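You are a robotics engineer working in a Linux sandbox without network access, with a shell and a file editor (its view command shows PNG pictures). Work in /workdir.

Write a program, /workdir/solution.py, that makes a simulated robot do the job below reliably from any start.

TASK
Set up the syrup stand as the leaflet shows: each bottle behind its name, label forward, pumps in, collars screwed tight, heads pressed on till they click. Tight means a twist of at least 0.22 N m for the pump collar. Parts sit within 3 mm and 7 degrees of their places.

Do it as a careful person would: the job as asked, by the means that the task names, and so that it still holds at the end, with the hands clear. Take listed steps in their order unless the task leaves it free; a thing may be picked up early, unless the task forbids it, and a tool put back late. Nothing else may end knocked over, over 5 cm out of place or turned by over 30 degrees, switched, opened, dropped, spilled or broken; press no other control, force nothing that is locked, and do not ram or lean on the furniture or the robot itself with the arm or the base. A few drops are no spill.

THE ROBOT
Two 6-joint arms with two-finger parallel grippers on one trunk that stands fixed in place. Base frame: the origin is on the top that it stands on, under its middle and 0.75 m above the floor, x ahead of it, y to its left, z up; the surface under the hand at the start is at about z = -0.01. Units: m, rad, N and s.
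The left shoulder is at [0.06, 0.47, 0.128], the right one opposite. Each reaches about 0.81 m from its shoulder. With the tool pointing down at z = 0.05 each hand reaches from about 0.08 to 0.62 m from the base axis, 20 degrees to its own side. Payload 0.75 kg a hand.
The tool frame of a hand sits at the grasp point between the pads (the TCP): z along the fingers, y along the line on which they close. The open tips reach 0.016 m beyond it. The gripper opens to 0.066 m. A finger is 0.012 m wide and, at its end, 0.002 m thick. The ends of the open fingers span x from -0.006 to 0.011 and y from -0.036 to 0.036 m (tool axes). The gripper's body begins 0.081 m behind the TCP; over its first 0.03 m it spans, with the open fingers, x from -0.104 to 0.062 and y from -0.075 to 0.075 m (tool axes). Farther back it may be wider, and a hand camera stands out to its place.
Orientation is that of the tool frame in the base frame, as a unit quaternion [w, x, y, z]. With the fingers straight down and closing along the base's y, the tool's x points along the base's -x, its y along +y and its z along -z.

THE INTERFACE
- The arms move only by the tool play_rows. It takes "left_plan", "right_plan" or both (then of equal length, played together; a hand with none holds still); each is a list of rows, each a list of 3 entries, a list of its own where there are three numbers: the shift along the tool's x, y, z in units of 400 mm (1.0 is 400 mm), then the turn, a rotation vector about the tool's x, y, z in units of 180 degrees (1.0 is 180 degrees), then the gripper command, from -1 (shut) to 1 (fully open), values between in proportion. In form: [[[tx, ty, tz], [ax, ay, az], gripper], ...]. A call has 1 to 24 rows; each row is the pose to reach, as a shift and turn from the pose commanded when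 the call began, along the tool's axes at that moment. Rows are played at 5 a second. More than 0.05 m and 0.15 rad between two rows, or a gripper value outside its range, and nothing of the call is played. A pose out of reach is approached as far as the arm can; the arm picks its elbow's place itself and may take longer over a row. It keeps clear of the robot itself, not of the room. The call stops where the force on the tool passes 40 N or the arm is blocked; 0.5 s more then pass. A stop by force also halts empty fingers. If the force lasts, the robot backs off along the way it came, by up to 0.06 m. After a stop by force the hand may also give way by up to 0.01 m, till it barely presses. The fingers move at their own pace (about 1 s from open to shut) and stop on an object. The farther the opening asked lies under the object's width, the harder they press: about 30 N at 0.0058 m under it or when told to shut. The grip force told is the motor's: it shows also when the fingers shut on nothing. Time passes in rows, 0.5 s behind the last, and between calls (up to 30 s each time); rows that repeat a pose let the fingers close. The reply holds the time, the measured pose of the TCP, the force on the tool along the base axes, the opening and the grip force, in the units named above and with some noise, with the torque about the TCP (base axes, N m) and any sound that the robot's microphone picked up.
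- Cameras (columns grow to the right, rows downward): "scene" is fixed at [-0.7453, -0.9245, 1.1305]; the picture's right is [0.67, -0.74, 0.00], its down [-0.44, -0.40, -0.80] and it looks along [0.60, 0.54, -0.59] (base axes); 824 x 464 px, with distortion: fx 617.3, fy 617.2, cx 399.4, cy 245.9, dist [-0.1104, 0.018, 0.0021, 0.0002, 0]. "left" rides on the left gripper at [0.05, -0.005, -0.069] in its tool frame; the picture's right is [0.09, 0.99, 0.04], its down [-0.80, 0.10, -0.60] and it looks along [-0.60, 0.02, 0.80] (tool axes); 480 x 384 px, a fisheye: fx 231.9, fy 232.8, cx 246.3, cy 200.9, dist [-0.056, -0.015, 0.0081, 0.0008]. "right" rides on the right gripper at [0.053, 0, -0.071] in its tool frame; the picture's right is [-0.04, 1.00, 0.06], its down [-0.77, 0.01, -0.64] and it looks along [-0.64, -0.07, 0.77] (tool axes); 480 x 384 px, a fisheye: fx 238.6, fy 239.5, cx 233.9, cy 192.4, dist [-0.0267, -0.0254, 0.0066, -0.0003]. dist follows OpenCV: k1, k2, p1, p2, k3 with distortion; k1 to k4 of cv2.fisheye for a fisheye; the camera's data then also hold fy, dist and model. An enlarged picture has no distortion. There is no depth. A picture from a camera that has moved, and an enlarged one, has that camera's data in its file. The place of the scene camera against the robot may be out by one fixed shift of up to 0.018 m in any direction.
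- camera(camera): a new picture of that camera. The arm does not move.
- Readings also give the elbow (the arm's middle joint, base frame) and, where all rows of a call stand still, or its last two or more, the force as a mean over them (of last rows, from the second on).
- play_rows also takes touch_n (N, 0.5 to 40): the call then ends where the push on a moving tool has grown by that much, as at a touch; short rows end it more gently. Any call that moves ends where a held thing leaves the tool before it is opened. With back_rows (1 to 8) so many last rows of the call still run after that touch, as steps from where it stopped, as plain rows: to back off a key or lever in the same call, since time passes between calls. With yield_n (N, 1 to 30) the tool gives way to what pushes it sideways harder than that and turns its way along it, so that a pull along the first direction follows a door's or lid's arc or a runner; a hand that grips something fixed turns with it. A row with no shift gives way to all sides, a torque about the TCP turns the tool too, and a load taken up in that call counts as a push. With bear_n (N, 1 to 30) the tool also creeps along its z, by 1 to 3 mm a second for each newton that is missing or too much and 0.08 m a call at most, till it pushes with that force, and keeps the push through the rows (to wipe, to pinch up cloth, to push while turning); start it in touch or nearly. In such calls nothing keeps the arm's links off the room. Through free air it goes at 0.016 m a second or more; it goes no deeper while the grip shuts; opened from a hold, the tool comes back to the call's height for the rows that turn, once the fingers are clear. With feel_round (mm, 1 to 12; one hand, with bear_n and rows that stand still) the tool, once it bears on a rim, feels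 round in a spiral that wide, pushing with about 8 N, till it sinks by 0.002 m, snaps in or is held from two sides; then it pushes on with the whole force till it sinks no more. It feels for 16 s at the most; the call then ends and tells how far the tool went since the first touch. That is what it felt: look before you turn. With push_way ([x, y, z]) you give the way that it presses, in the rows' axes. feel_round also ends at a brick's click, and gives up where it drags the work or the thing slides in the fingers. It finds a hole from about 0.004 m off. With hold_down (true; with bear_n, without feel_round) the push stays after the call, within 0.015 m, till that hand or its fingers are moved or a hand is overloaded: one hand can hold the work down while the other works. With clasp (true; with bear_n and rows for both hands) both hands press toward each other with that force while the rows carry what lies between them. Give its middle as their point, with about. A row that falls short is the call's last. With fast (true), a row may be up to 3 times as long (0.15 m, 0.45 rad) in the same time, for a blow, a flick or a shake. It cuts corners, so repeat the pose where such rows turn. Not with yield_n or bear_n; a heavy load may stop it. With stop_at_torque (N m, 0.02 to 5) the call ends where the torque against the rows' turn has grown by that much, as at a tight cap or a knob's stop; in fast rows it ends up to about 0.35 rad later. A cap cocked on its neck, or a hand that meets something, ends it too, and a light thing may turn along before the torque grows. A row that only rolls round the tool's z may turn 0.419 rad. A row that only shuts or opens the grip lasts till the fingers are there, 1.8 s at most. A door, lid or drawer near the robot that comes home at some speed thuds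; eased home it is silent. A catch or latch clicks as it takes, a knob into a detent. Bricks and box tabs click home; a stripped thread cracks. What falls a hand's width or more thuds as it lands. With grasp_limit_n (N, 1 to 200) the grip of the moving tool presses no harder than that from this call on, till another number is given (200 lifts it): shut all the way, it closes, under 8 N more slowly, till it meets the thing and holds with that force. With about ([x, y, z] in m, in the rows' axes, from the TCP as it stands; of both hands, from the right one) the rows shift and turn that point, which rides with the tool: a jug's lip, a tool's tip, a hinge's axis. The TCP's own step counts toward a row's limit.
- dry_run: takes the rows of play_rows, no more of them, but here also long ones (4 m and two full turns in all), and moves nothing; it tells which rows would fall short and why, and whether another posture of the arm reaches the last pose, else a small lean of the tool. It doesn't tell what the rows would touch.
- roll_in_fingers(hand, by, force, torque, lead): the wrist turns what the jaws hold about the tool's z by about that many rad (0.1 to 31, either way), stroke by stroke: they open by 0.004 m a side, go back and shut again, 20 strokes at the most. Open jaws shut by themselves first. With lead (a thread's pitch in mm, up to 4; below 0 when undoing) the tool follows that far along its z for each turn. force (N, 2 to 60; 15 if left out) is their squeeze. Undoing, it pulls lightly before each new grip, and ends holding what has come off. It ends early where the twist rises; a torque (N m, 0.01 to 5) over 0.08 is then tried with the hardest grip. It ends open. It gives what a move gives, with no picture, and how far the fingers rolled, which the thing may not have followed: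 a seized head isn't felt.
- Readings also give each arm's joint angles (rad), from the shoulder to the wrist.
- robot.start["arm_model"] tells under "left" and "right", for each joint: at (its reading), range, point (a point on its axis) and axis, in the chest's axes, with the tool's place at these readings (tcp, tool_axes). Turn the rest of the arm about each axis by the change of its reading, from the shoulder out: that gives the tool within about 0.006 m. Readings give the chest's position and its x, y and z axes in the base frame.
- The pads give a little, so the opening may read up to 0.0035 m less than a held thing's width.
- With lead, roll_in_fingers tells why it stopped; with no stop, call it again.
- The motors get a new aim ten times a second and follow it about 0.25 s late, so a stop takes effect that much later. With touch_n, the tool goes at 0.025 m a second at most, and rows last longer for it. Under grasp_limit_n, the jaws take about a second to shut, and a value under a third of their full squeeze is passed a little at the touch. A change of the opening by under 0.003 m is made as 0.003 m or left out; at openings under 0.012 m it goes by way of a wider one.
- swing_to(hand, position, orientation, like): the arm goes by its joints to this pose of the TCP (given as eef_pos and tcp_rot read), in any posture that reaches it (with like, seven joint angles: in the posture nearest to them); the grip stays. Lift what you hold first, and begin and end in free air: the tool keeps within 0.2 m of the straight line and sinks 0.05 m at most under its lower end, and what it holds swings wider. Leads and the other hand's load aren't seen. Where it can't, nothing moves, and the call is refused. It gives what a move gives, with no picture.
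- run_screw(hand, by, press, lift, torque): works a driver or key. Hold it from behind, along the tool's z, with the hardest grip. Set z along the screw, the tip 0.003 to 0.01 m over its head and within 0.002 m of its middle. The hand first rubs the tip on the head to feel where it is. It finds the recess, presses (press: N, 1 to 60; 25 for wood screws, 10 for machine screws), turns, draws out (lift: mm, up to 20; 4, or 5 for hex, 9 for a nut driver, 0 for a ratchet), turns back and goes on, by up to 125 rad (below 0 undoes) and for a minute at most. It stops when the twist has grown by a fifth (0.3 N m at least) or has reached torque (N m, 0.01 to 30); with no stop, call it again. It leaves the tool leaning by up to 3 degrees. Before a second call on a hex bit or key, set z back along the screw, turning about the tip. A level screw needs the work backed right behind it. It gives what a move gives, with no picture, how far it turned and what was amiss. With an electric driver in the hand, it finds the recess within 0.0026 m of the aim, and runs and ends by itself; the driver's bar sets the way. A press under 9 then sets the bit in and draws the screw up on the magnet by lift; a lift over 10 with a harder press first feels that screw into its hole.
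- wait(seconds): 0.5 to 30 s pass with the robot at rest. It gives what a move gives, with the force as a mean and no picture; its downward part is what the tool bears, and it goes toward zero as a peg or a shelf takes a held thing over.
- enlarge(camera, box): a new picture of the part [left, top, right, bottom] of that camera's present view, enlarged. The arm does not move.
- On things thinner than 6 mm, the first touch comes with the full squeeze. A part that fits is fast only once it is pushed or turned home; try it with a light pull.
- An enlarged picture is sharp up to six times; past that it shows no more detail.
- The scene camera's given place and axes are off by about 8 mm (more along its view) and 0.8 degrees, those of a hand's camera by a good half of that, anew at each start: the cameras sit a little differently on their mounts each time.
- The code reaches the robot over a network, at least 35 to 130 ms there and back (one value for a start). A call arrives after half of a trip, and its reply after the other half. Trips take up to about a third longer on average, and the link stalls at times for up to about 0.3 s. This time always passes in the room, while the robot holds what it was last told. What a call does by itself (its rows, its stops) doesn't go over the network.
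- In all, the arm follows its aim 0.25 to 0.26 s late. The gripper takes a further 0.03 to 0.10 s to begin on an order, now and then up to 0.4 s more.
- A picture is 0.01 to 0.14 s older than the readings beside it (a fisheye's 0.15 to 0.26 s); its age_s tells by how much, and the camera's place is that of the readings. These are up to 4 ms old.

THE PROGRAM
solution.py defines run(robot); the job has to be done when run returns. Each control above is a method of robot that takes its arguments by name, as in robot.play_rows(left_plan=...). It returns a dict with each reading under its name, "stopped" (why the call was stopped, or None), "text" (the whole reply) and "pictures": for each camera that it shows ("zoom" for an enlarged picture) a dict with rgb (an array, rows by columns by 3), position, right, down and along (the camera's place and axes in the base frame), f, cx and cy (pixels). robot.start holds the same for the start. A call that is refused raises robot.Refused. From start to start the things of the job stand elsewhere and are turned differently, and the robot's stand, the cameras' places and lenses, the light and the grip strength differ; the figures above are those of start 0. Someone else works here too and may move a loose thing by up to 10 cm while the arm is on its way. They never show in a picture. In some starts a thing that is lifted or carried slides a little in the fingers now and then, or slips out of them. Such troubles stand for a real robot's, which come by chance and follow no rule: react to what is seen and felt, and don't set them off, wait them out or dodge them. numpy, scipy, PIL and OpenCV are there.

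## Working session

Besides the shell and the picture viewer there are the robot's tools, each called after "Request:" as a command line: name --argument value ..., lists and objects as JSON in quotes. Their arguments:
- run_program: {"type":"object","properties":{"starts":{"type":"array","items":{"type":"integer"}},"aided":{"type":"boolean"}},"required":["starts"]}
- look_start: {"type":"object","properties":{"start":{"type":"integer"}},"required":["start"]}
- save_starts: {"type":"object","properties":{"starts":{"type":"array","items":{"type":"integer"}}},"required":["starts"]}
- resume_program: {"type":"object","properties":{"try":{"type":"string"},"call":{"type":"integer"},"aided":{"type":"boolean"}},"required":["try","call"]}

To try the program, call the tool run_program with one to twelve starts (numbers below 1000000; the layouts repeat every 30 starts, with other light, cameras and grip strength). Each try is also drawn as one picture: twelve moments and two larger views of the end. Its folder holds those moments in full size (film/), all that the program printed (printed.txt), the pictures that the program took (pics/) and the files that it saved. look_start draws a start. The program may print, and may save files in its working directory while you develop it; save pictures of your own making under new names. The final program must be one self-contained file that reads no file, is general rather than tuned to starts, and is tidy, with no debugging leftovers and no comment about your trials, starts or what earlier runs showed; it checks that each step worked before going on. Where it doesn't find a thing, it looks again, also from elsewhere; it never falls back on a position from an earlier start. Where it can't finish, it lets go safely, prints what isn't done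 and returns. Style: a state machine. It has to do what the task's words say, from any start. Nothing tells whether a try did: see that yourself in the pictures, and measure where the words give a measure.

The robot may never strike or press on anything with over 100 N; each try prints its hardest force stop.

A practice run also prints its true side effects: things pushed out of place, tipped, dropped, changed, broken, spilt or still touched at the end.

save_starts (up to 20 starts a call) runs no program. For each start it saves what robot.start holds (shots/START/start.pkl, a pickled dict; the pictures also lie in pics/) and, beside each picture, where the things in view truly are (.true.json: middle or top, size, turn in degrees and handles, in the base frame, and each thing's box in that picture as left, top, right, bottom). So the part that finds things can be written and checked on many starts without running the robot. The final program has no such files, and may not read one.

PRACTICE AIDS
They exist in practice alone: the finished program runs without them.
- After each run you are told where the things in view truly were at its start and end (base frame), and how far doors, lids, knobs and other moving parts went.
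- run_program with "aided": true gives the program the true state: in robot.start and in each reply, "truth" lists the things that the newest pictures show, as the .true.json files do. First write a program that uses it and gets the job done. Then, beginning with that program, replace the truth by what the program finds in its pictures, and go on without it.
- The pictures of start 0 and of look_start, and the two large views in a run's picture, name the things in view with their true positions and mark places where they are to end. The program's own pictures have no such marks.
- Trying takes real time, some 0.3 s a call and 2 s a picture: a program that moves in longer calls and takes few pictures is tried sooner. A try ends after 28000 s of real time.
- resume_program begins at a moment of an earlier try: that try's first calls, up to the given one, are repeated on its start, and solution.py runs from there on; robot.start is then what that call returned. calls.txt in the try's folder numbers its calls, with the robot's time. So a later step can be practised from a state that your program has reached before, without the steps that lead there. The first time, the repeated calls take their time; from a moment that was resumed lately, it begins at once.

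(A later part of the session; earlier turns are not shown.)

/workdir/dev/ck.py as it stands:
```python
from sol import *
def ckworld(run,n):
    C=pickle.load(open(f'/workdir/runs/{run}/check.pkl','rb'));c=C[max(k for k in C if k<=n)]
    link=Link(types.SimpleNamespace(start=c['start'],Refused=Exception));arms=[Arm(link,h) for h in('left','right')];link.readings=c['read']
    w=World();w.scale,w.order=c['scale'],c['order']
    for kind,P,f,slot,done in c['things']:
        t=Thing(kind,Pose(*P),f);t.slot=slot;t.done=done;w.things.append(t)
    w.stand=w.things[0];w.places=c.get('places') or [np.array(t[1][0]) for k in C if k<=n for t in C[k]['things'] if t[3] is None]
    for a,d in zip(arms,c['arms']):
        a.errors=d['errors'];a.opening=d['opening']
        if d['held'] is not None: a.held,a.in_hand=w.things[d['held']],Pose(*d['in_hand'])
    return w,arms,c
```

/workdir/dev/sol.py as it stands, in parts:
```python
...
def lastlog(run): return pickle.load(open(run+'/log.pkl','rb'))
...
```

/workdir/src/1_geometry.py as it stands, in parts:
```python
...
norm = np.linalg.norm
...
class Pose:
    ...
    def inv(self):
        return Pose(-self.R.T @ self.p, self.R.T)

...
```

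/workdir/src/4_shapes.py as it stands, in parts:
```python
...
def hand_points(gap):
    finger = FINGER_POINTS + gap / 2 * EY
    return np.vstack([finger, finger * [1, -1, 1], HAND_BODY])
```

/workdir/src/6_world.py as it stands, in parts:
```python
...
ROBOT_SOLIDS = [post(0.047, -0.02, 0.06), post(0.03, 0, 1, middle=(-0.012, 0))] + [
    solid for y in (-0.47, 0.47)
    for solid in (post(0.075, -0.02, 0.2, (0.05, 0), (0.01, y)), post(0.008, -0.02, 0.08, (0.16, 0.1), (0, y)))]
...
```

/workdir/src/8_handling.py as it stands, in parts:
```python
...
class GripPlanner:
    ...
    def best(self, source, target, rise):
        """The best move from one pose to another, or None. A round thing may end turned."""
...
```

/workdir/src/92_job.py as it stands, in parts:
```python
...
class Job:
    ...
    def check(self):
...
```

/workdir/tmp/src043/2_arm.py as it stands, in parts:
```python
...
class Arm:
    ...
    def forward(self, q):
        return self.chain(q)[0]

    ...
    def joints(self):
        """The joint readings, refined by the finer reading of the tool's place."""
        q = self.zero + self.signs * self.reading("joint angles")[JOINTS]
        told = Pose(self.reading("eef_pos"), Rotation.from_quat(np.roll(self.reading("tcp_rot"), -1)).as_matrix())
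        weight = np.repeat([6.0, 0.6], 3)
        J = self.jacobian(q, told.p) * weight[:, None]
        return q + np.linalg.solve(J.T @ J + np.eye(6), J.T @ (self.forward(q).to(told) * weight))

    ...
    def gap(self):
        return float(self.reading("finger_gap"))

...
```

Request:
run_program --starts '[39,40,41,42,43,44,45,46]' --aided true

```text
start 39: the program ran to its end; ended at 1231 s after 681 calls; force stops 0; side effects: none; picture: runs/047_start39/film.png
truly, at the start (base frame, m): vanilla syrup bottle middle [0.223, 0.15, 0.051], turned -75.0 degrees; syrup pump middle [0.277, -0.358, 0.076], turned 76.0 degrees; cherry syrup bottle middle [0.382, 0.115, 0.051], turned -24.0 degrees; syrup pump middle [0.319, -0.388, 0.076], turned 135.0 degrees; mint syrup bottle middle [0.375, 0.242, 0.051], turned 6.0 degrees; syrup pump middle [0.362, -0.418, 0.076], turned -57.0 degrees; pump collar middle [0.301, 0.138, 0.001], turned -122.0 degrees; pump head middle [0.216, -0.023, 0.003], turned -93.0 degrees; pump collar middle [0.29, -0.006, 0.001], turned -71.0 degrees; pump head middle [0.325, -0.269, 0.003], turned -90.0 degrees; pump collar middle [0.293, 0.065, 0.001], turned -53.0 degrees; pump head middle [0.215, -0.155, 0.003], turned -116.0 degrees; syrup stand middle [0.375, -0.071, 0.008], turned -94.0 degrees; pump holder middle [0.319, -0.388, 0.05], turned -35.0 degrees; syrup stand leaflet middle [0.573, -0.134, 0.125], turned -90.0 degrees; wooden hopper lid middle [0.317, 0.362, 0.003], turned -112.0 degrees
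truly, at the end (base frame, m): vanilla syrup bottle middle [0.389, 0.005, 0.06], turned -96.0 degrees; syrup pump middle [0.388, 0.005, 0.087], turned 138.0 degrees; cherry syrup bottle middle [0.384, -0.072, 0.06], turned -96.0 degrees; syrup pump middle [0.384, -0.072, 0.087], turned -178.0 degrees; mint syrup bottle middle [0.378, -0.15, 0.06], turned -94.0 degrees; syrup pump middle [0.378, -0.15, 0.088], turned -70.0 degrees; pump collar middle [0.384, -0.072, 0.115], turned 21.0 degrees; pump head middle [0.216, -0.023, 0.003], turned -93.0 degrees; pump collar middle [0.308, -0.1, 0.009], turned -65.0 degrees; pump head middle [0.325, -0.269, 0.003], turned -90.0 degrees; pump collar middle [0.389, 0.005, 0.115], turned 178.0 degrees; pump head middle [0.215, -0.155, 0.003], turned -116.0 degrees; pump holder middle [0.32, -0.388, 0.05], turned -35.0 degrees; rubber bellows middle [0.326, 0.463, 0.01], turned -110.0 degrees; timer knob middle [0.216, 0.437, 0.001], turned -85.0 degrees; copper grounds spout middle [0.299, 0.531, 0.011], turned -98.0 degrees
155 the held thing left the tool
Setback: the held thing left the tool.
436 the held thing left the tool
Setback: the held thing left the tool.
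670 no collar can be brought to its place
Setback: no collar can be brought to its place.
674 no collar can be brought to its place
Setback: no collar can be brought to its place.
678 no collar can be brought to its place
Setback: no collar can be brought to its place.
678 no collar can be brought to its place
Setback: no collar can be brought to its place.
678 no collar can be brought to its place
Setback: no collar can be brought to its place.
678 no collar can be brought to its place
Setback: no collar can be brought to its place.
Not done: collar 3, head 1, head 2, head 3. Last trouble: no collar can be brought to its place.

start 40: the program ran to its end; ended at 1450 s after 798 calls; force stops 0; side effects: none; picture: runs/047_start40/film.png
truly, at the start (base frame, m): vanilla syrup bottle middle [0.266, 0.166, 0.054], turned -114.0 degrees; syrup pump middle [0.009, -0.269, 0.08], turned 6.0 degrees; cherry syrup bottle middle [0.243, 0.259, 0.054], turned 4.0 degrees; syrup pump middle [0.061, -0.276, 0.08], turned 145.0 degrees; mint syrup bottle middle [0.344, 0.153, 0.054], turned -74.0 degrees; syrup pump middle [0.112, -0.282, 0.08], turned 171.0 degrees; pump collar middle [0.207, 0.098, 0.005], turned -81.0 degrees; pump head middle [0.22, -0.215, 0.007], turned -151.0 degrees; pump collar middle [0.181, 0.036, 0.005], turned -127.0 degrees; pump head middle [0.136, -0.122, 0.007], turned -85.0 degrees; pump collar middle [0.141, 0.004, 0.005], turned -144.0 degrees; pump head middle [0.101, -0.159, 0.007], turned -121.0 degrees; syrup stand leaflet middle [0.511, -0.002, 0.129], turned -109.0 degrees; syrup stand middle [0.296, -0.055, 0.012], turned -109.0 degrees; finger guard middle [0.417, 0.363, 0.01], turned -133.0 degrees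; pump holder middle [0.061, -0.276, 0.053], turned -7.0 degrees
truly, at the end (base frame, m): vanilla syrup bottle middle [0.329, 0.014, 0.064], turned -110.0 degrees; syrup pump middle [0.329, 0.014, 0.091], turned 14.0 degrees; cherry syrup bottle middle [0.304, -0.059, 0.064], turned -111.0 degrees; syrup pump middle [0.279, -0.131, 0.091], turned -136.0 degrees; mint syrup bottle middle [0.279, -0.131, 0.064], turned -110.0 degrees; syrup pump middle [0.304, -0.059, 0.091], turned 158.0 degrees; pump collar middle [0.329, 0.014, 0.118], turned 20.0 degrees; pump head middle [0.265, -0.126, 0.163], turned -108.0 degrees; pump collar middle [0.279, -0.131, 0.118], turned 0.0 degrees; pump head middle [0.315, 0.019, 0.163], turned -110.0 degrees; pump collar middle [0.304, -0.059, 0.118], turned -23.0 degrees; pump head middle [0.291, -0.054, 0.164], turned -109.0 degrees; timer knob middle [0.246, 0.465, 0.005], turned -123.0 degrees; wooden hopper lid middle [0.326, 0.414, 0.007], turned -77.0 degrees; copper grounds spout middle [0.309, 0.547, 0.016], turned -85.0 degrees; rubber bellows middle [0.368, 0.49, 0.015], turned -105.0 degrees
302 the held thing left the tool
Setback: the held thing left the tool.
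409 the held thing left the tool
Setback: the held thing left the tool.
580 the collar has slid in the fingers
Setback: the collar has slid in the fingers.
600 the collar is not where it was
Setback: the collar is not where it was.
The syrup stand is set up.

start 41: the program ran to its end; ended at 1730 s after 974 calls; force stops 0; side effects: none; picture: runs/047_start41/film.png
truly, at the start (base frame, m): vanilla syrup bottle middle [0.377, 0.014, 0.058], turned 103.0 degrees; syrup pump middle [0.398, -0.436, 0.084], turned 106.0 degrees; cherry syrup bottle middle [0.326, 0.091, 0.058], turned -101.0 degrees; syrup pump middle [0.446, -0.461, 0.084], turned 41.0 degrees; mint syrup bottle middle [0.471, 0.061, 0.058], turned -63.0 degrees; syrup pump middle [0.494, -0.486, 0.084], turned 116.0 degrees; pump collar middle [0.218, -0.125, 0.006], turned -67.0 degrees; pump head middle [0.265, -0.231, 0.008], turned -72.0 degrees; pump collar middle [0.232, -0.187, 0.006], turned 17.0 degrees; pump head middle [0.316, -0.28, 0.008], turned -84.0 degrees; pump collar middle [0.278, -0.138, 0.006], turned -9.0 degrees; pump head middle [0.436, -0.355, 0.008], turned 166.0 degrees; coffee grinder base middle [0.301, 0.542, 0.079], turned -89.0 degrees; bean hopper middle [0.364, 0.38, 0.023], turned -99.0 degrees; rubber bellows middle [0.282, 0.362, 0.015], turned -96.0 degrees; pump holder middle [0.446, -0.461, 0.057], turned -28.0 degrees
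truly, at the end (base frame, m): vanilla syrup bottle middle [0.412, -0.092, 0.067], turned -78.0 degrees; syrup pump middle [0.412, -0.092, 0.096], turned 160.0 degrees; cherry syrup bottle middle [0.43, -0.171, 0.067], turned -78.0 degrees; syrup pump middle [0.43, -0.172, 0.096], turned 35.0 degrees; mint syrup bottle middle [0.449, -0.25, 0.067], turned -78.0 degrees; syrup pump middle [0.449, -0.25, 0.096], turned 96.0 degrees; pump collar middle [0.449, -0.25, 0.125], turned -134.0 degrees; pump head middle [0.416, -0.175, 0.172], turned -77.0 degrees; pump collar middle [0.412, -0.092, 0.125], turned 33.0 degrees; pump head middle [0.397, -0.095, 0.172], turned -77.0 degrees; pump collar middle [0.43, -0.171, 0.125], turned -156.0 degrees; pump head middle [0.434, -0.254, 0.172], turned -76.0 degrees; rubber bellows middle [0.282, 0.362, 0.015], turned -96.0 degrees; coffee grinder base middle [0.301, 0.542, 0.079], turned -89.0 degrees; copper grounds spout middle [0.169, 0.329, 0.017], turned -94.0 degrees; bean hopper middle [0.364, 0.38, 0.023], turned -99.0 degrees
186 the held thing left the tool
Setback: the held thing left the tool.
331 the mint bottle is not where it was
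Setback: the mint bottle is not where it was.
539 the held thing left the tool
Setback: the held thing left the tool.
The syrup stand is set up.

start 42: the program ran to its end; ended at 1737 s after 1017 calls; force stops 0; side effects: none; picture: runs/047_start42/film.png
truly, at the start (base frame, m): vanilla syrup bottle middle [0.356, 0.121, 0.056], turned -55.0 degrees; syrup pump middle [0.335, -0.381, 0.081], turned -42.0 degrees; cherry syrup bottle middle [0.159, -0.083, 0.056], turned -125.0 degrees; syrup pump middle [0.382, -0.402, 0.081], turned 22.0 degrees; mint syrup bottle middle [0.363, -0.006, 0.056], turned -117.0 degrees; syrup pump middle [0.428, -0.423, 0.081], turned 132.0 degrees; pump collar middle [0.171, -0.283, 0.008], turned -76.0 degrees; pump head middle [0.27, -0.238, 0.01], turned -89.0 degrees; pump collar middle [0.272, -0.113, 0.008], turned -102.0 degrees; pump head middle [0.26, -0.034, 0.01], turned 4.0 degrees; pump collar middle [0.227, -0.208, 0.008], turned -102.0 degrees; pump head middle [0.191, -0.349, 0.01], turned -128.0 degrees; coffee grinder base middle [0.417, 0.523, 0.075], turned -131.0 degrees; copper grounds spout middle [0.307, 0.451, 0.018], turned -107.0 degrees; rubber bellows middle [0.381, 0.383, 0.017], turned -88.0 degrees; bean hopper middle [0.49, 0.382, 0.025], turned -67.0 degrees
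truly, at the end (base frame, m): vanilla syrup bottle middle [0.395, -0.105, 0.066], turned -94.0 degrees; syrup pump middle [0.395, -0.105, 0.092], turned -40.0 degrees; cherry syrup bottle middle [0.392, -0.181, 0.066], turned -94.0 degrees; syrup pump middle [0.392, -0.181, 0.092], turned -3.0 degrees; mint syrup bottle middle [0.387, -0.256, 0.066], turned -93.0 degrees; syrup pump middle [0.388, -0.256, 0.092], turned 92.0 degrees; pump collar middle [-0.059, -0.11, 0.017], turned -58.0 degrees; pump head middle [0.27, -0.238, 0.01], turned -89.0 degrees; pump collar middle [0.392, -0.181, 0.119], turned 147.0 degrees; pump head middle [0.225, -0.012, 0.01], turned 8.0 degrees; pump collar middle [0.395, -0.105, 0.119], turned -153.0 degrees; pump head middle [0.191, -0.349, 0.01], turned -128.0 degrees; pump holder middle [0.382, -0.402, 0.055], turned -24.0 degrees; rubber bellows middle [0.381, 0.383, 0.017], turned -88.0 degrees; coffee grinder base middle [0.417, 0.523, 0.075], turned -131.0 degrees; wooden hopper lid middle [0.361, 0.247, 0.01], turned -79.0 degrees
160 the held thing left the tool
Setback: the held thing left the tool.
482 the held thing left the tool
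Setback: the held thing left the tool.
697 no collar can be brought to its place
Setback: no collar can be brought to its place.
753 no collar can be brought to its place
Setback: no collar can be brought to its place.
806 no collar can be brought to its place
Setback: no collar can be brought to its place.
859 no collar can be brought to its place
Setback: no collar can be brought to its place.
912 no collar can be brought to its place
Setback: no collar can be brought to its place.
963 no collar can be brought to its place
Setback: no collar can be brought to its place.
Not done: collar 3, head 1, head 2, head 3. Last trouble: no collar can be brought to its place.

start 43: the program ran to its end; ended at 1734 s after 965 calls; force stops 0; side effects: none; picture: runs/047_start43/film.png
truly, at the start (base frame, m): vanilla syrup bottle middle [0.36, 0.304, 0.048], turned -92.0 degrees; syrup pump middle [0.307, -0.209, 0.073], turned 114.0 degrees; cherry syrup bottle middle [0.273, 0.38, 0.048], turned 1.0 degrees; syrup pump middle [0.359, -0.203, 0.073], turned -7.0 degrees; mint syrup bottle middle [0.271, 0.281, 0.048], turned -64.0 degrees; syrup pump middle [0.41, -0.197, 0.073], turned -113.0 degrees; pump collar middle [0.299, 0.178, -0.001], turned -40.0 degrees; pump head middle [0.242, -0.028, 0.001], turned -52.0 degrees; pump collar middle [0.349, 0.226, -0.001], turned -57.0 degrees; pump head middle [0.211, 0.02, 0.001], turned -82.0 degrees; pump collar middle [0.264, 0.075, -0.001], turned -60.0 degrees; pump head middle [0.339, -0.107, 0.001], turned -60.0 degrees; pump holder middle [0.359, -0.203, 0.047], turned 6.0 degrees; syrup stand middle [0.398, 0.062, 0.006], turned -84.0 degrees; syrup stand leaflet middle [0.584,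 0.088, 0.124], turned -91.0 degrees; finger guard middle [0.387, 0.478, 0.006], turned -124.0 degrees
truly, at the end (base frame, m): vanilla syrup bottle middle [0.398, 0.139, 0.057], turned -85.0 degrees; syrup pump middle [0.406, 0.063, 0.085], turned 156.0 degrees; cherry syrup bottle middle [0.406, 0.063, 0.057], turned -85.0 degrees; syrup pump middle [0.414, -0.014, 0.085], turned 21.0 degrees; mint syrup bottle middle [0.414, -0.013, 0.057], turned -85.0 degrees; syrup pump middle [0.398, 0.139, 0.085], turned 55.0 degrees; pump collar middle [0.406, 0.063, 0.112], turned -93.0 degrees; pump head middle [0.392, 0.061, 0.156], turned -84.0 degrees; pump collar middle [0.414, -0.013, 0.112], turned 29.0 degrees; pump head middle [0.384, 0.138, 0.157], turned -84.0 degrees; pump collar middle [0.398, 0.139, 0.112], turned -119.0 degrees; pump head middle [0.401, -0.015, 0.157], turned -83.0 degrees; timer knob middle [0.209, 0.504, 0.0], turned -95.0 degrees; wooden hopper lid middle [0.309, 0.521, 0.001], turned -55.0 degrees; finger guard middle [0.387, 0.478, 0.006], turned -124.0 degrees; rubber bellows middle [0.269, 0.609, 0.009], turned -73.0 degrees
277 the held thing left the tool
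Setback: the held thing left the tool.
427 the held thing left the tool
Setback: the held thing left the tool.
450 the collar is not where it was
Setback: the collar is not where it was.
The syrup stand is set up.

start 44: the program ran to its end; ended at 1723 s after 950 calls; force stops 0; side effects: none; picture: runs/047_start44/film.png
truly, at the start (base frame, m): vanilla syrup bottle middle [0.279, 0.323, 0.051], turned -82.0 degrees; syrup pump middle [0.292, -0.367, 0.077], turned 6.0 degrees; cherry syrup bottle middle [0.413, 0.114, 0.051], turned -105.0 degrees; syrup pump middle [0.343, -0.35, 0.077], turned -60.0 degrees; mint syrup bottle middle [0.222, 0.125, 0.051], turned -81.0 degrees; syrup pump middle [0.395, -0.334, 0.077], turned -30.0 degrees; pump collar middle [0.208, 0.034, -0.001], turned -95.0 degrees; pump head middle [0.274, -0.004, 0.001], turned 17.0 degrees; pump collar middle [0.195, -0.217, -0.001], turned 103.0 degrees; pump head middle [0.23, -0.149, 0.001], turned -91.0 degrees; pump collar middle [0.284, -0.064, -0.001], turned -109.0 degrees; pump head middle [0.309, -0.256, 0.001], turned -175.0 degrees; pump holder middle [0.343, -0.35, 0.05], turned 18.0 degrees; syrup stand middle [0.393, -0.078, 0.007], turned -98.0 degrees; syrup stand leaflet middle [0.581, -0.067, 0.123], turned -99.0 degrees; wooden hopper lid middle [0.376, 0.355, 0.001], turned -65.0 degrees
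truly, at the end (base frame, m): vanilla syrup bottle middle [0.413, 0.001, 0.06], turned -100.0 degrees; syrup pump middle [0.389, -0.158, 0.089], turned -88.0 degrees; cherry syrup bottle middle [0.401, -0.079, 0.06], turned -98.0 degrees; syrup pump middle [0.413, 0.001, 0.089], turned -100.0 degrees; mint syrup bottle middle [0.39, -0.158, 0.06], turned -99.0 degrees; syrup pump middle [0.401, -0.08, 0.089], turned -43.0 degrees; pump collar middle [0.39, -0.158, 0.117], turned -147.0 degrees; pump head middle [0.375, -0.156, 0.164], turned -98.0 degrees; pump collar middle [0.401, -0.079, 0.117], turned -75.0 degrees; pump head middle [0.386, -0.078, 0.164], turned -98.0 degrees; pump collar middle [0.413, 0.001, 0.117], turned 124.0 degrees; pump head middle [0.398, 0.003, 0.164], turned -99.0 degrees; pump holder middle [0.343, -0.35, 0.05], turned 18.0 degrees; copper grounds spout middle [0.298, 0.494, 0.012], turned -94.0 degrees; timer knob middle [0.349, 0.444, 0.0], turned -153.0 degrees; wooden hopper lid middle [0.376, 0.355, 0.001], turned -65.0 degrees
152 the mint bottle has slid in the fingers
Setback: the mint bottle has slid in the fingers.
293 the held thing left the tool
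Setback: the held thing left the tool.
385 the right arm finds no clear way
Setback: the right arm finds no clear way.
385 the right arm finds no clear way
Setback: the right arm finds no clear way.
385 the right arm finds no clear way
Setback: the right arm finds no clear way.
407 the right arm was stopped: out of reach
Setback: the right arm was stopped: out of reach.
444 the held thing left the tool
Setback: the held thing left the tool.
643 the collar is not where it was
Setback: the collar is not where it was.
The syrup stand is set up.

start 45: the program ran to its end; ended at 1702 s after 990 calls; force stops 0; side effects: none; picture: runs/047_start45/film.png
truly, at the start (base frame, m): vanilla syrup bottle middle [0.286, 0.268, 0.056], turned 66.0 degrees; syrup pump middle [0.215, -0.253, 0.082], turned -27.0 degrees; cherry syrup bottle middle [0.395, 0.342, 0.056], turned -107.0 degrees; syrup pump middle [0.266, -0.236, 0.082], turned -131.0 degrees; mint syrup bottle middle [0.365, 0.212, 0.056], turned -106.0 degrees; syrup pump middle [0.317, -0.219, 0.082], turned -95.0 degrees; pump collar middle [0.218, 0.076, 0.005], turned 67.0 degrees; pump head middle [0.42, -0.13, 0.007], turned -81.0 degrees; pump collar middle [0.298, -0.046, 0.005], turned -64.0 degrees; pump head middle [0.231, -0.144, 0.007], turned 20.0 degrees; pump collar middle [0.3, 0.085, 0.005], turned -73.0 degrees; pump head middle [0.263, 0.139, 0.007], turned 16.0 degrees; syrup stand middle [0.396, 0.039, 0.012], turned -86.0 degrees; pump holder middle [0.266, -0.236, 0.055], turned 18.0 degrees; syrup stand leaflet middle [0.609, -0.015, 0.129], turned -82.0 degrees; wooden hopper lid middle [0.291, 0.455, 0.007], turned -82.0 degrees
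truly, at the end (base frame, m): vanilla syrup bottle middle [0.399, 0.12, 0.066], turned -88.0 degrees; syrup pump middle [0.404, 0.04, 0.094], turned 16.0 degrees; cherry syrup bottle middle [0.404, 0.04, 0.066], turned -88.0 degrees; syrup pump middle [0.409, -0.04, 0.094], turned -131.0 degrees; mint syrup bottle middle [0.409, -0.04, 0.066], turned -87.0 degrees; syrup pump middle [0.398, 0.121, 0.094], turned 136.0 degrees; pump collar middle [0.399, 0.12, 0.122], turned -132.0 degrees; pump head middle [0.395, -0.041, 0.169], turned -88.0 degrees; pump collar middle [0.404, 0.04, 0.122], turned 134.0 degrees; pump head middle [0.384, 0.12, 0.169], turned -87.0 degrees; pump collar middle [0.409, -0.04, 0.122], turned 141.0 degrees; pump head middle [0.39, 0.039, 0.169], turned -86.0 degrees; copper grounds spout middle [0.244, 0.521, 0.015], turned -129.0 degrees; wooden hopper lid middle [0.291, 0.455, 0.007], turned -82.0 degrees; pump holder middle [0.266, -0.236, 0.055], turned 18.0 degrees; finger guard middle [0.38, 0.468, 0.01], turned -138.0 degrees
283 the held thing left the tool
Setback: the held thing left the tool.
734 the held thing left the tool
Setback: the held thing left the tool.
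The syrup stand is set up.

start 46: the program ran to its end; ended at 697 s after 367 calls; force stops 0; side effects: none; picture: runs/047_start46/film.png
truly, at the start (base frame, m): vanilla syrup bottle middle [0.303, 0.315, 0.058], turned 87.0 degrees; syrup pump middle [0.343, -0.26, 0.084], turned -66.0 degrees; cherry syrup bottle middle [0.385, 0.211, 0.058], turned -93.0 degrees; syrup pump middle [0.394, -0.275, 0.084], turned 157.0 degrees; mint syrup bottle middle [0.199, 0.146, 0.058], turned -70.0 degrees; syrup pump middle [0.445, -0.291, 0.084], turned 65.0 degrees; pump collar middle [0.187, -0.148, 0.007], turned 57.0 degrees; pump head middle [0.317, -0.042, 0.01], turned 89.0 degrees; pump collar middle [0.282, 0.077, 0.007], turned -80.0 degrees; pump head middle [0.243, -0.058, 0.01], turned -65.0 degrees; pump collar middle [0.282, 0.003, 0.007], turned -102.0 degrees; pump head middle [0.29, 0.149, 0.01], turned -28.0 degrees; syrup stand middle [0.417, 0.025, 0.015], turned -91.0 degrees; pump holder middle [0.394, -0.275, 0.057], turned -17.0 degrees; syrup stand leaflet middle [0.607, 0.166, 0.132], turned -89.0 degrees; wooden hopper lid middle [0.318, 0.423, 0.009], turned -54.0 degrees
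truly, at the end (base frame, m): vanilla syrup bottle middle [0.429, 0.104, 0.068], turned -91.0 degrees; syrup pump middle [0.428, 0.025, 0.095], turned -5.0 degrees; cherry syrup bottle middle [0.427, 0.025, 0.068], turned -90.0 degrees; syrup pump middle [0.429, 0.104, 0.095], turned 98.0 degrees; mint syrup bottle middle [0.425, -0.054, 0.068], turned -91.0 degrees; syrup pump middle [0.088, -0.018, 0.009], turned 173.0 degrees; pump collar middle [0.187, -0.148, 0.007], turned 57.0 degrees; pump head middle [0.318, -0.042, 0.01], turned 91.0 degrees; pump collar middle [0.282, 0.077, 0.007], turned -80.0 degrees; pump head middle [0.295, -0.026, 0.01], turned -88.0 degrees; pump collar middle [0.282, 0.003, 0.007], turned -102.0 degrees; pump head middle [0.29, 0.149, 0.01], turned -28.0 degrees; timer knob middle [0.259, 0.47, 0.008], turned -79.0 degrees; wooden hopper lid middle [0.318, 0.423, 0.009], turned -54.0 degrees; rubber bellows middle [0.316, 0.54, 0.017], turned -60.0 degrees; copper grounds spout middle [0.224, 0.57, 0.018], turned -123.0 degrees
251 the held thing left the tool
Setback: the held thing left the tool.
346 the right arm was stopped: out of reach
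Setback: the right arm was stopped: out of reach.
349 the right arm was stopped: out of reach
Setback: the right arm was stopped: out of reach.
352 the right arm was stopped: out of reach
Setback: the right arm was stopped: out of reach.
355 the right arm was stopped: out of reach
Setback: the right arm was stopped: out of reach.
358 the right arm was stopped: out of reach
Setback: the right arm was stopped: out of reach.
361 the right arm was stopped: out of reach
Setback: the right arm was stopped: out of reach.
Not done: pump 3, collar 1, collar 2, collar 3, head 1, head 2, head 3. Last trouble: the right arm was stopped: out of reach.
```

```bash
cd /workdir
./rng 047_start46 335 352 150 | grep -v False; python3 - <<'E'
import pickle
for r,ns in (('46',(345,348)),('44',(406,))):
  L=pickle.load(open(f'/workdir/runs/047_start{r}/log.pkl','rb'))
  for n in ns: print([l for l in L[n][2]['text'].split('\n') if 'reach' in l or 'right_eef' in l])
E
./rng 047_start44 372 420 150 | grep -v False
```

```text
[337] lower 15 left 9.1 [-1.5 -2. -9.1 -2.2 2. -.6] [3. 3. 11.] ([.427, .025, .096], -5.0, 0, [.022, .169])
[340] CHECK 340 65 627.6
[341] measure pump True .83 131 d [-4.7 -4.7 1.7 . -.3 .] at [424.6 23.9 28.9] 44.5 ([.428, .025, .095], -5.0, 0, [.022, .169])
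[341] ACCEPT pump 1 [.1 .2 1.3 -.4 -.2 135.6] ([.428, .025, .095], -5.0, 0, [.022, .169])
[341] TAKE 341 pump 2 .13 right [-113. -25. .] [-16. 60.] tipped 1 width .0151
[345] TEXT play_rows ['right hand out of reach, approached as far as the arm can: row 1 (row 1: the arm would meet the robo']
[346] RECOVER 346 the right arm was stopped: out of reach 66 646.1
[347] TAKE 347 pump 2 .1 right [-113. -25. .] [-16. 60.] tipped 1 width .0151
[348] TEXT play_rows ['right hand out of reach, approached as far as the arm can: row 10 (row 10: the arm would meet the ro']
[349] RECOVER 349 the right arm was stopped: out of reach 66 654.2
[350] TAKE 350 pump 2 .05 right [-113. -25. .] [-16. 60.] tipped 1 width .0151
[351] TEXT play_rows ['right hand out of reach, approached as far as the arm can: row 5 (row 5: the arm would meet the robo']
[352] RECOVER 352 the right arm was stopped: out of reach 66 658.0
['right_eef_pos: [0.0584, -0.0604, 0.0648]', "right hand out of reach, approached as far as the arm can: row 1 (row 1: the arm would meet the robot's body; short by 0.005 m and 0.0 rad)"]
['right_eef_pos: [0.06, -0.061, 0.0652]', "right hand out of reach, approached as far as the arm can: row 10 (row 10: the arm would meet the robot's body; short by 0.007 m and 0.0 rad)"]
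['right_eef_pos: [0.105, 0.037, 0.0208]', "right hand out of reach, approached as far as the arm can: row 3 (row 3: the arm would meet the robot's body; short by 0.003 m and 0.0 rad)"]
[372] measure pump True .91 137 d [-2.8 -3.3 .8 . -.4 .] at [396.2 -79. 16.9] 7.2 ([.402, -.08, .089], -43.0, 0, [.014, .163])
[372] ACCEPT pump 1 [.8 .3 1.5 -.4 -.3 105.7] ([.402, -.08, .089], -43.0, 0, [.014, .163])
[372] TAKE 372 pump 2 .15 right [-78. 10. .] [141. -75.] tipped 1 width .0151
[375] measure pump 1 True .93 205 d [-.2 -.5 1.7 .3 .1 -.1] at [131. -87. -5.] -168.1 ([.121, -.016, .001], 17.0, 85, [-.024, .026])
[384] hold pump .66 .86 d [1. .4 1.2 .2 -.3 .6] gap .0144 24.2 at [131.1 -85.5 54.1] -168.4 84.8 ([.122, -.015, .06], 17.0, 85, [.035, .085])
[385] PLACE 385 68 691.2
[385] RECOVER 385 the right arm finds no clear way 71 691.2
[385] PLACE 385 71 691.2
[385] RECOVER 385 the right arm finds no clear way 74 691.2
[385] PLACE 385 74 691.2
[385] RECOVER 385 the right arm finds no clear way 78 691.2
[385] PUT_BACK 385 78 691.2
[406] TEXT play_rows ['right hand out of reach, approached as far as the arm can: row 3 (row 3: the arm would meet the robo']
[407] RECOVER 407 the right arm was stopped: out of reach 78 730.6
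[407] PLACE 407 78 730.6
[412] hold pump .88 .89 d [.1 . -.2 -.2 .2 -.6] gap .0143 24.1 at [385.1 -160.8 136.3] 52.0 .4 ([.393, -.16, .209], -84.0, 1, [.135, .284])
[413] measure mint bottle True .88 92 d [-1.4 .5 -.4 .2 -. -1.4] at [383.3 -159.3 1.6] -99.7 ([.391, -.159, .06], -98.0, 0, [.001, .12])
```

```bash
cd /workdir && cat > tmp/g5.py <<'E'
import sys,re; sys.path.insert(0,'dev')
from ck import *
def trunk(arm,read):
    arm.link.readings=read;T=arm.forward(arm.joints());P=T(hand_points(arm.gap()));o=[]
    for s in ROBOT_SOLIDS[:2]:
        r=norm(P[:,:2]-s[:2],axis=1)-s[6];z=abs(P[:,2]-s[2])-s[5];d=np.hypot(np.maximum(r,0),np.maximum(z,0));o.append((round(d.min()*1e3),(P[d.argmin()]*1e3).round().astype(int).tolist(),(T.inv()(P[d.argmin()])*1e3).round().astype(int).tolist()))
    return o
R=[]
for run in sorted(glob.glob('runs/04[57]_*')+glob.glob('runs/03[356]_*')):
    if not glob.glob(run+'/check.pkl'): continue
    L=lastlog(run);w,arms,c=ckworld(run[5:],10**6);best=None
    for n,l in enumerate(L):
        if l[0]!='play_rows': continue
        a=arms['right_plan' in l[1]]
        if norm(l[2][a.name+'_eef_pos'][:2])>.25: continue
        o=trunk(a,l[2])
        if "robot's body" in l[2]['text']: print('REFUSED',run[5:],n,o)
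        elif not best or min(o)[0]<best[0]: best=(min(o)[0],run[5:],n,o)
    if best: R.append(best)
for b in sorted(R)[:9]: print(b)
E
python3 tmp/g5.py
```

```text
REFUSED 045_start33 598 [(15, [29, -54, 65], [-69, -25, -98]), (14, [11, -38, 228], [30, -35, -230])]
REFUSED 047_start44 406 [(27, [73, 9, 66], [-25, -35, -44]), (9, [26, 10, 118], [-20, -77, -101])]
REFUSED 047_start46 345 [(0, [30, -35, 53], [8, -35, 16]), (6, [0, -34, 122], [31, -62, -50])]
REFUSED 047_start46 348 [(0, [32, -35, 54], [8, -35, 16]), (7, [2, -34, 122], [31, -62, -50])]
REFUSED 047_start46 351 [(0, [31, -34, 54], [9, -36, 16]), (6, [2, -33, 123], [31, -62, -50])]
REFUSED 047_start46 354 [(0, [32, -35, 54], [9, -36, 16]), (7, [3, -34, 123], [31, -62, -50])]
REFUSED 047_start46 357 [(0, [31, -35, 54], [9, -36, 16]), (6, [1, -34, 123], [31, -62, -50])]
REFUSED 047_start46 360 [(0, [32, -34, 54], [9, -36, 16]), (6, [2, -33, 123], [31, -62, -50])]
REFUSED 047_start46 363 [(0, [28, -36, 60], [10, -38, 9]), (7, [2, -34, 122], [31, -62, -50])]
(0, '047_start46', 344, [(0, [31, -35, 54], [9, -35, 16]), (6, [1, -34, 123], [31, -62, -50])])
(7, '045_start34', 195, [(96, [114, 15, 128], [9, -36, 16]), (7, [17, 24, 355], [30, -35, -230])])
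(8, '045_start32', 1443, [(121, [116, -108, 107], [-2, -33, 16]), (8, [15, -27, 261], [-112, 25, -142])])
(9, '036_start94', 196, [(95, [114, 16, 126], [8, -36, 16]), (9, [17, 26, 353], [30, -35, -230])])
(9, '047_start44', 396, [(48, [87, 22, 83], [-12, -21, -11]), (9, [26, 11, 168], [-20, -77, -101])])
(10, '035_start62', 616, [(18, [4, -65, 52], [31, 50, -50]), (10, [1, -38, 104], [20, 77, -101])])
(10, '036_start80', 7, [(336, [100, 128, 376], [-1, -36, 16]), (10, [7, 35, 484], [-112, 25, -98])])
(11, '045_start36', 1078, [(11, [51, -22, 67], [20, -77, -76]), (25, [41, -14, 89], [20, -77, -101])])
(13, '035_start61', 385, [(14, [60, -8, 60], [63, 9, -70]), (13, [29, -12, 220], [30, 0, -230])])
```

```bash
cd /workdir && ./mk && python3 dev/lint.py && cp solution.py tmp/final_048.py && rm -rf tmp/src048 && cp -r src tmp/src048; cat tmp/ends.py
```

```text
2351 solution.py
unused []
undefined []
import sys,glob,numpy as np,cv2
from PIL import Image
tiles=[]
for r in sorted(glob.glob(f'runs/{sys.argv[1]}_*')):
    im=np.array(Image.open(sorted(glob.glob(r+'/film/*.png'))[-1]).convert('RGB'))
    a=im.astype(float);g=cv2.GaussianBlur((a[...,1]-np.maximum(a[...,0],a[...,2])).clip(0),(0,0),6)
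    g[:90]=0;g[260:]=0;g[:,:230]=0;g[:,470:]=0
    y,x=np.unravel_index(g.argmax(),g.shape)
    c=im[max(y-55,0):max(y-55,0)+90,x-100:x+40]
    c=cv2.resize(c,(420,270),interpolation=cv2.INTER_CUBIC);c=(c*(235/np.percentile(c,98))).clip(0,255).astype(np.uint8)
    cv2.putText(c,r.split('start')[1],(4,20),0,.7,(255,0,0),2);tiles.append(c)
while len(tiles)%3: tiles.append(0*tiles[0])
Image.fromarray(np.vstack([np.hstack(tiles[i:i+3]) for i in range(0,len(tiles),3)])).save('tmp/a.png')
```

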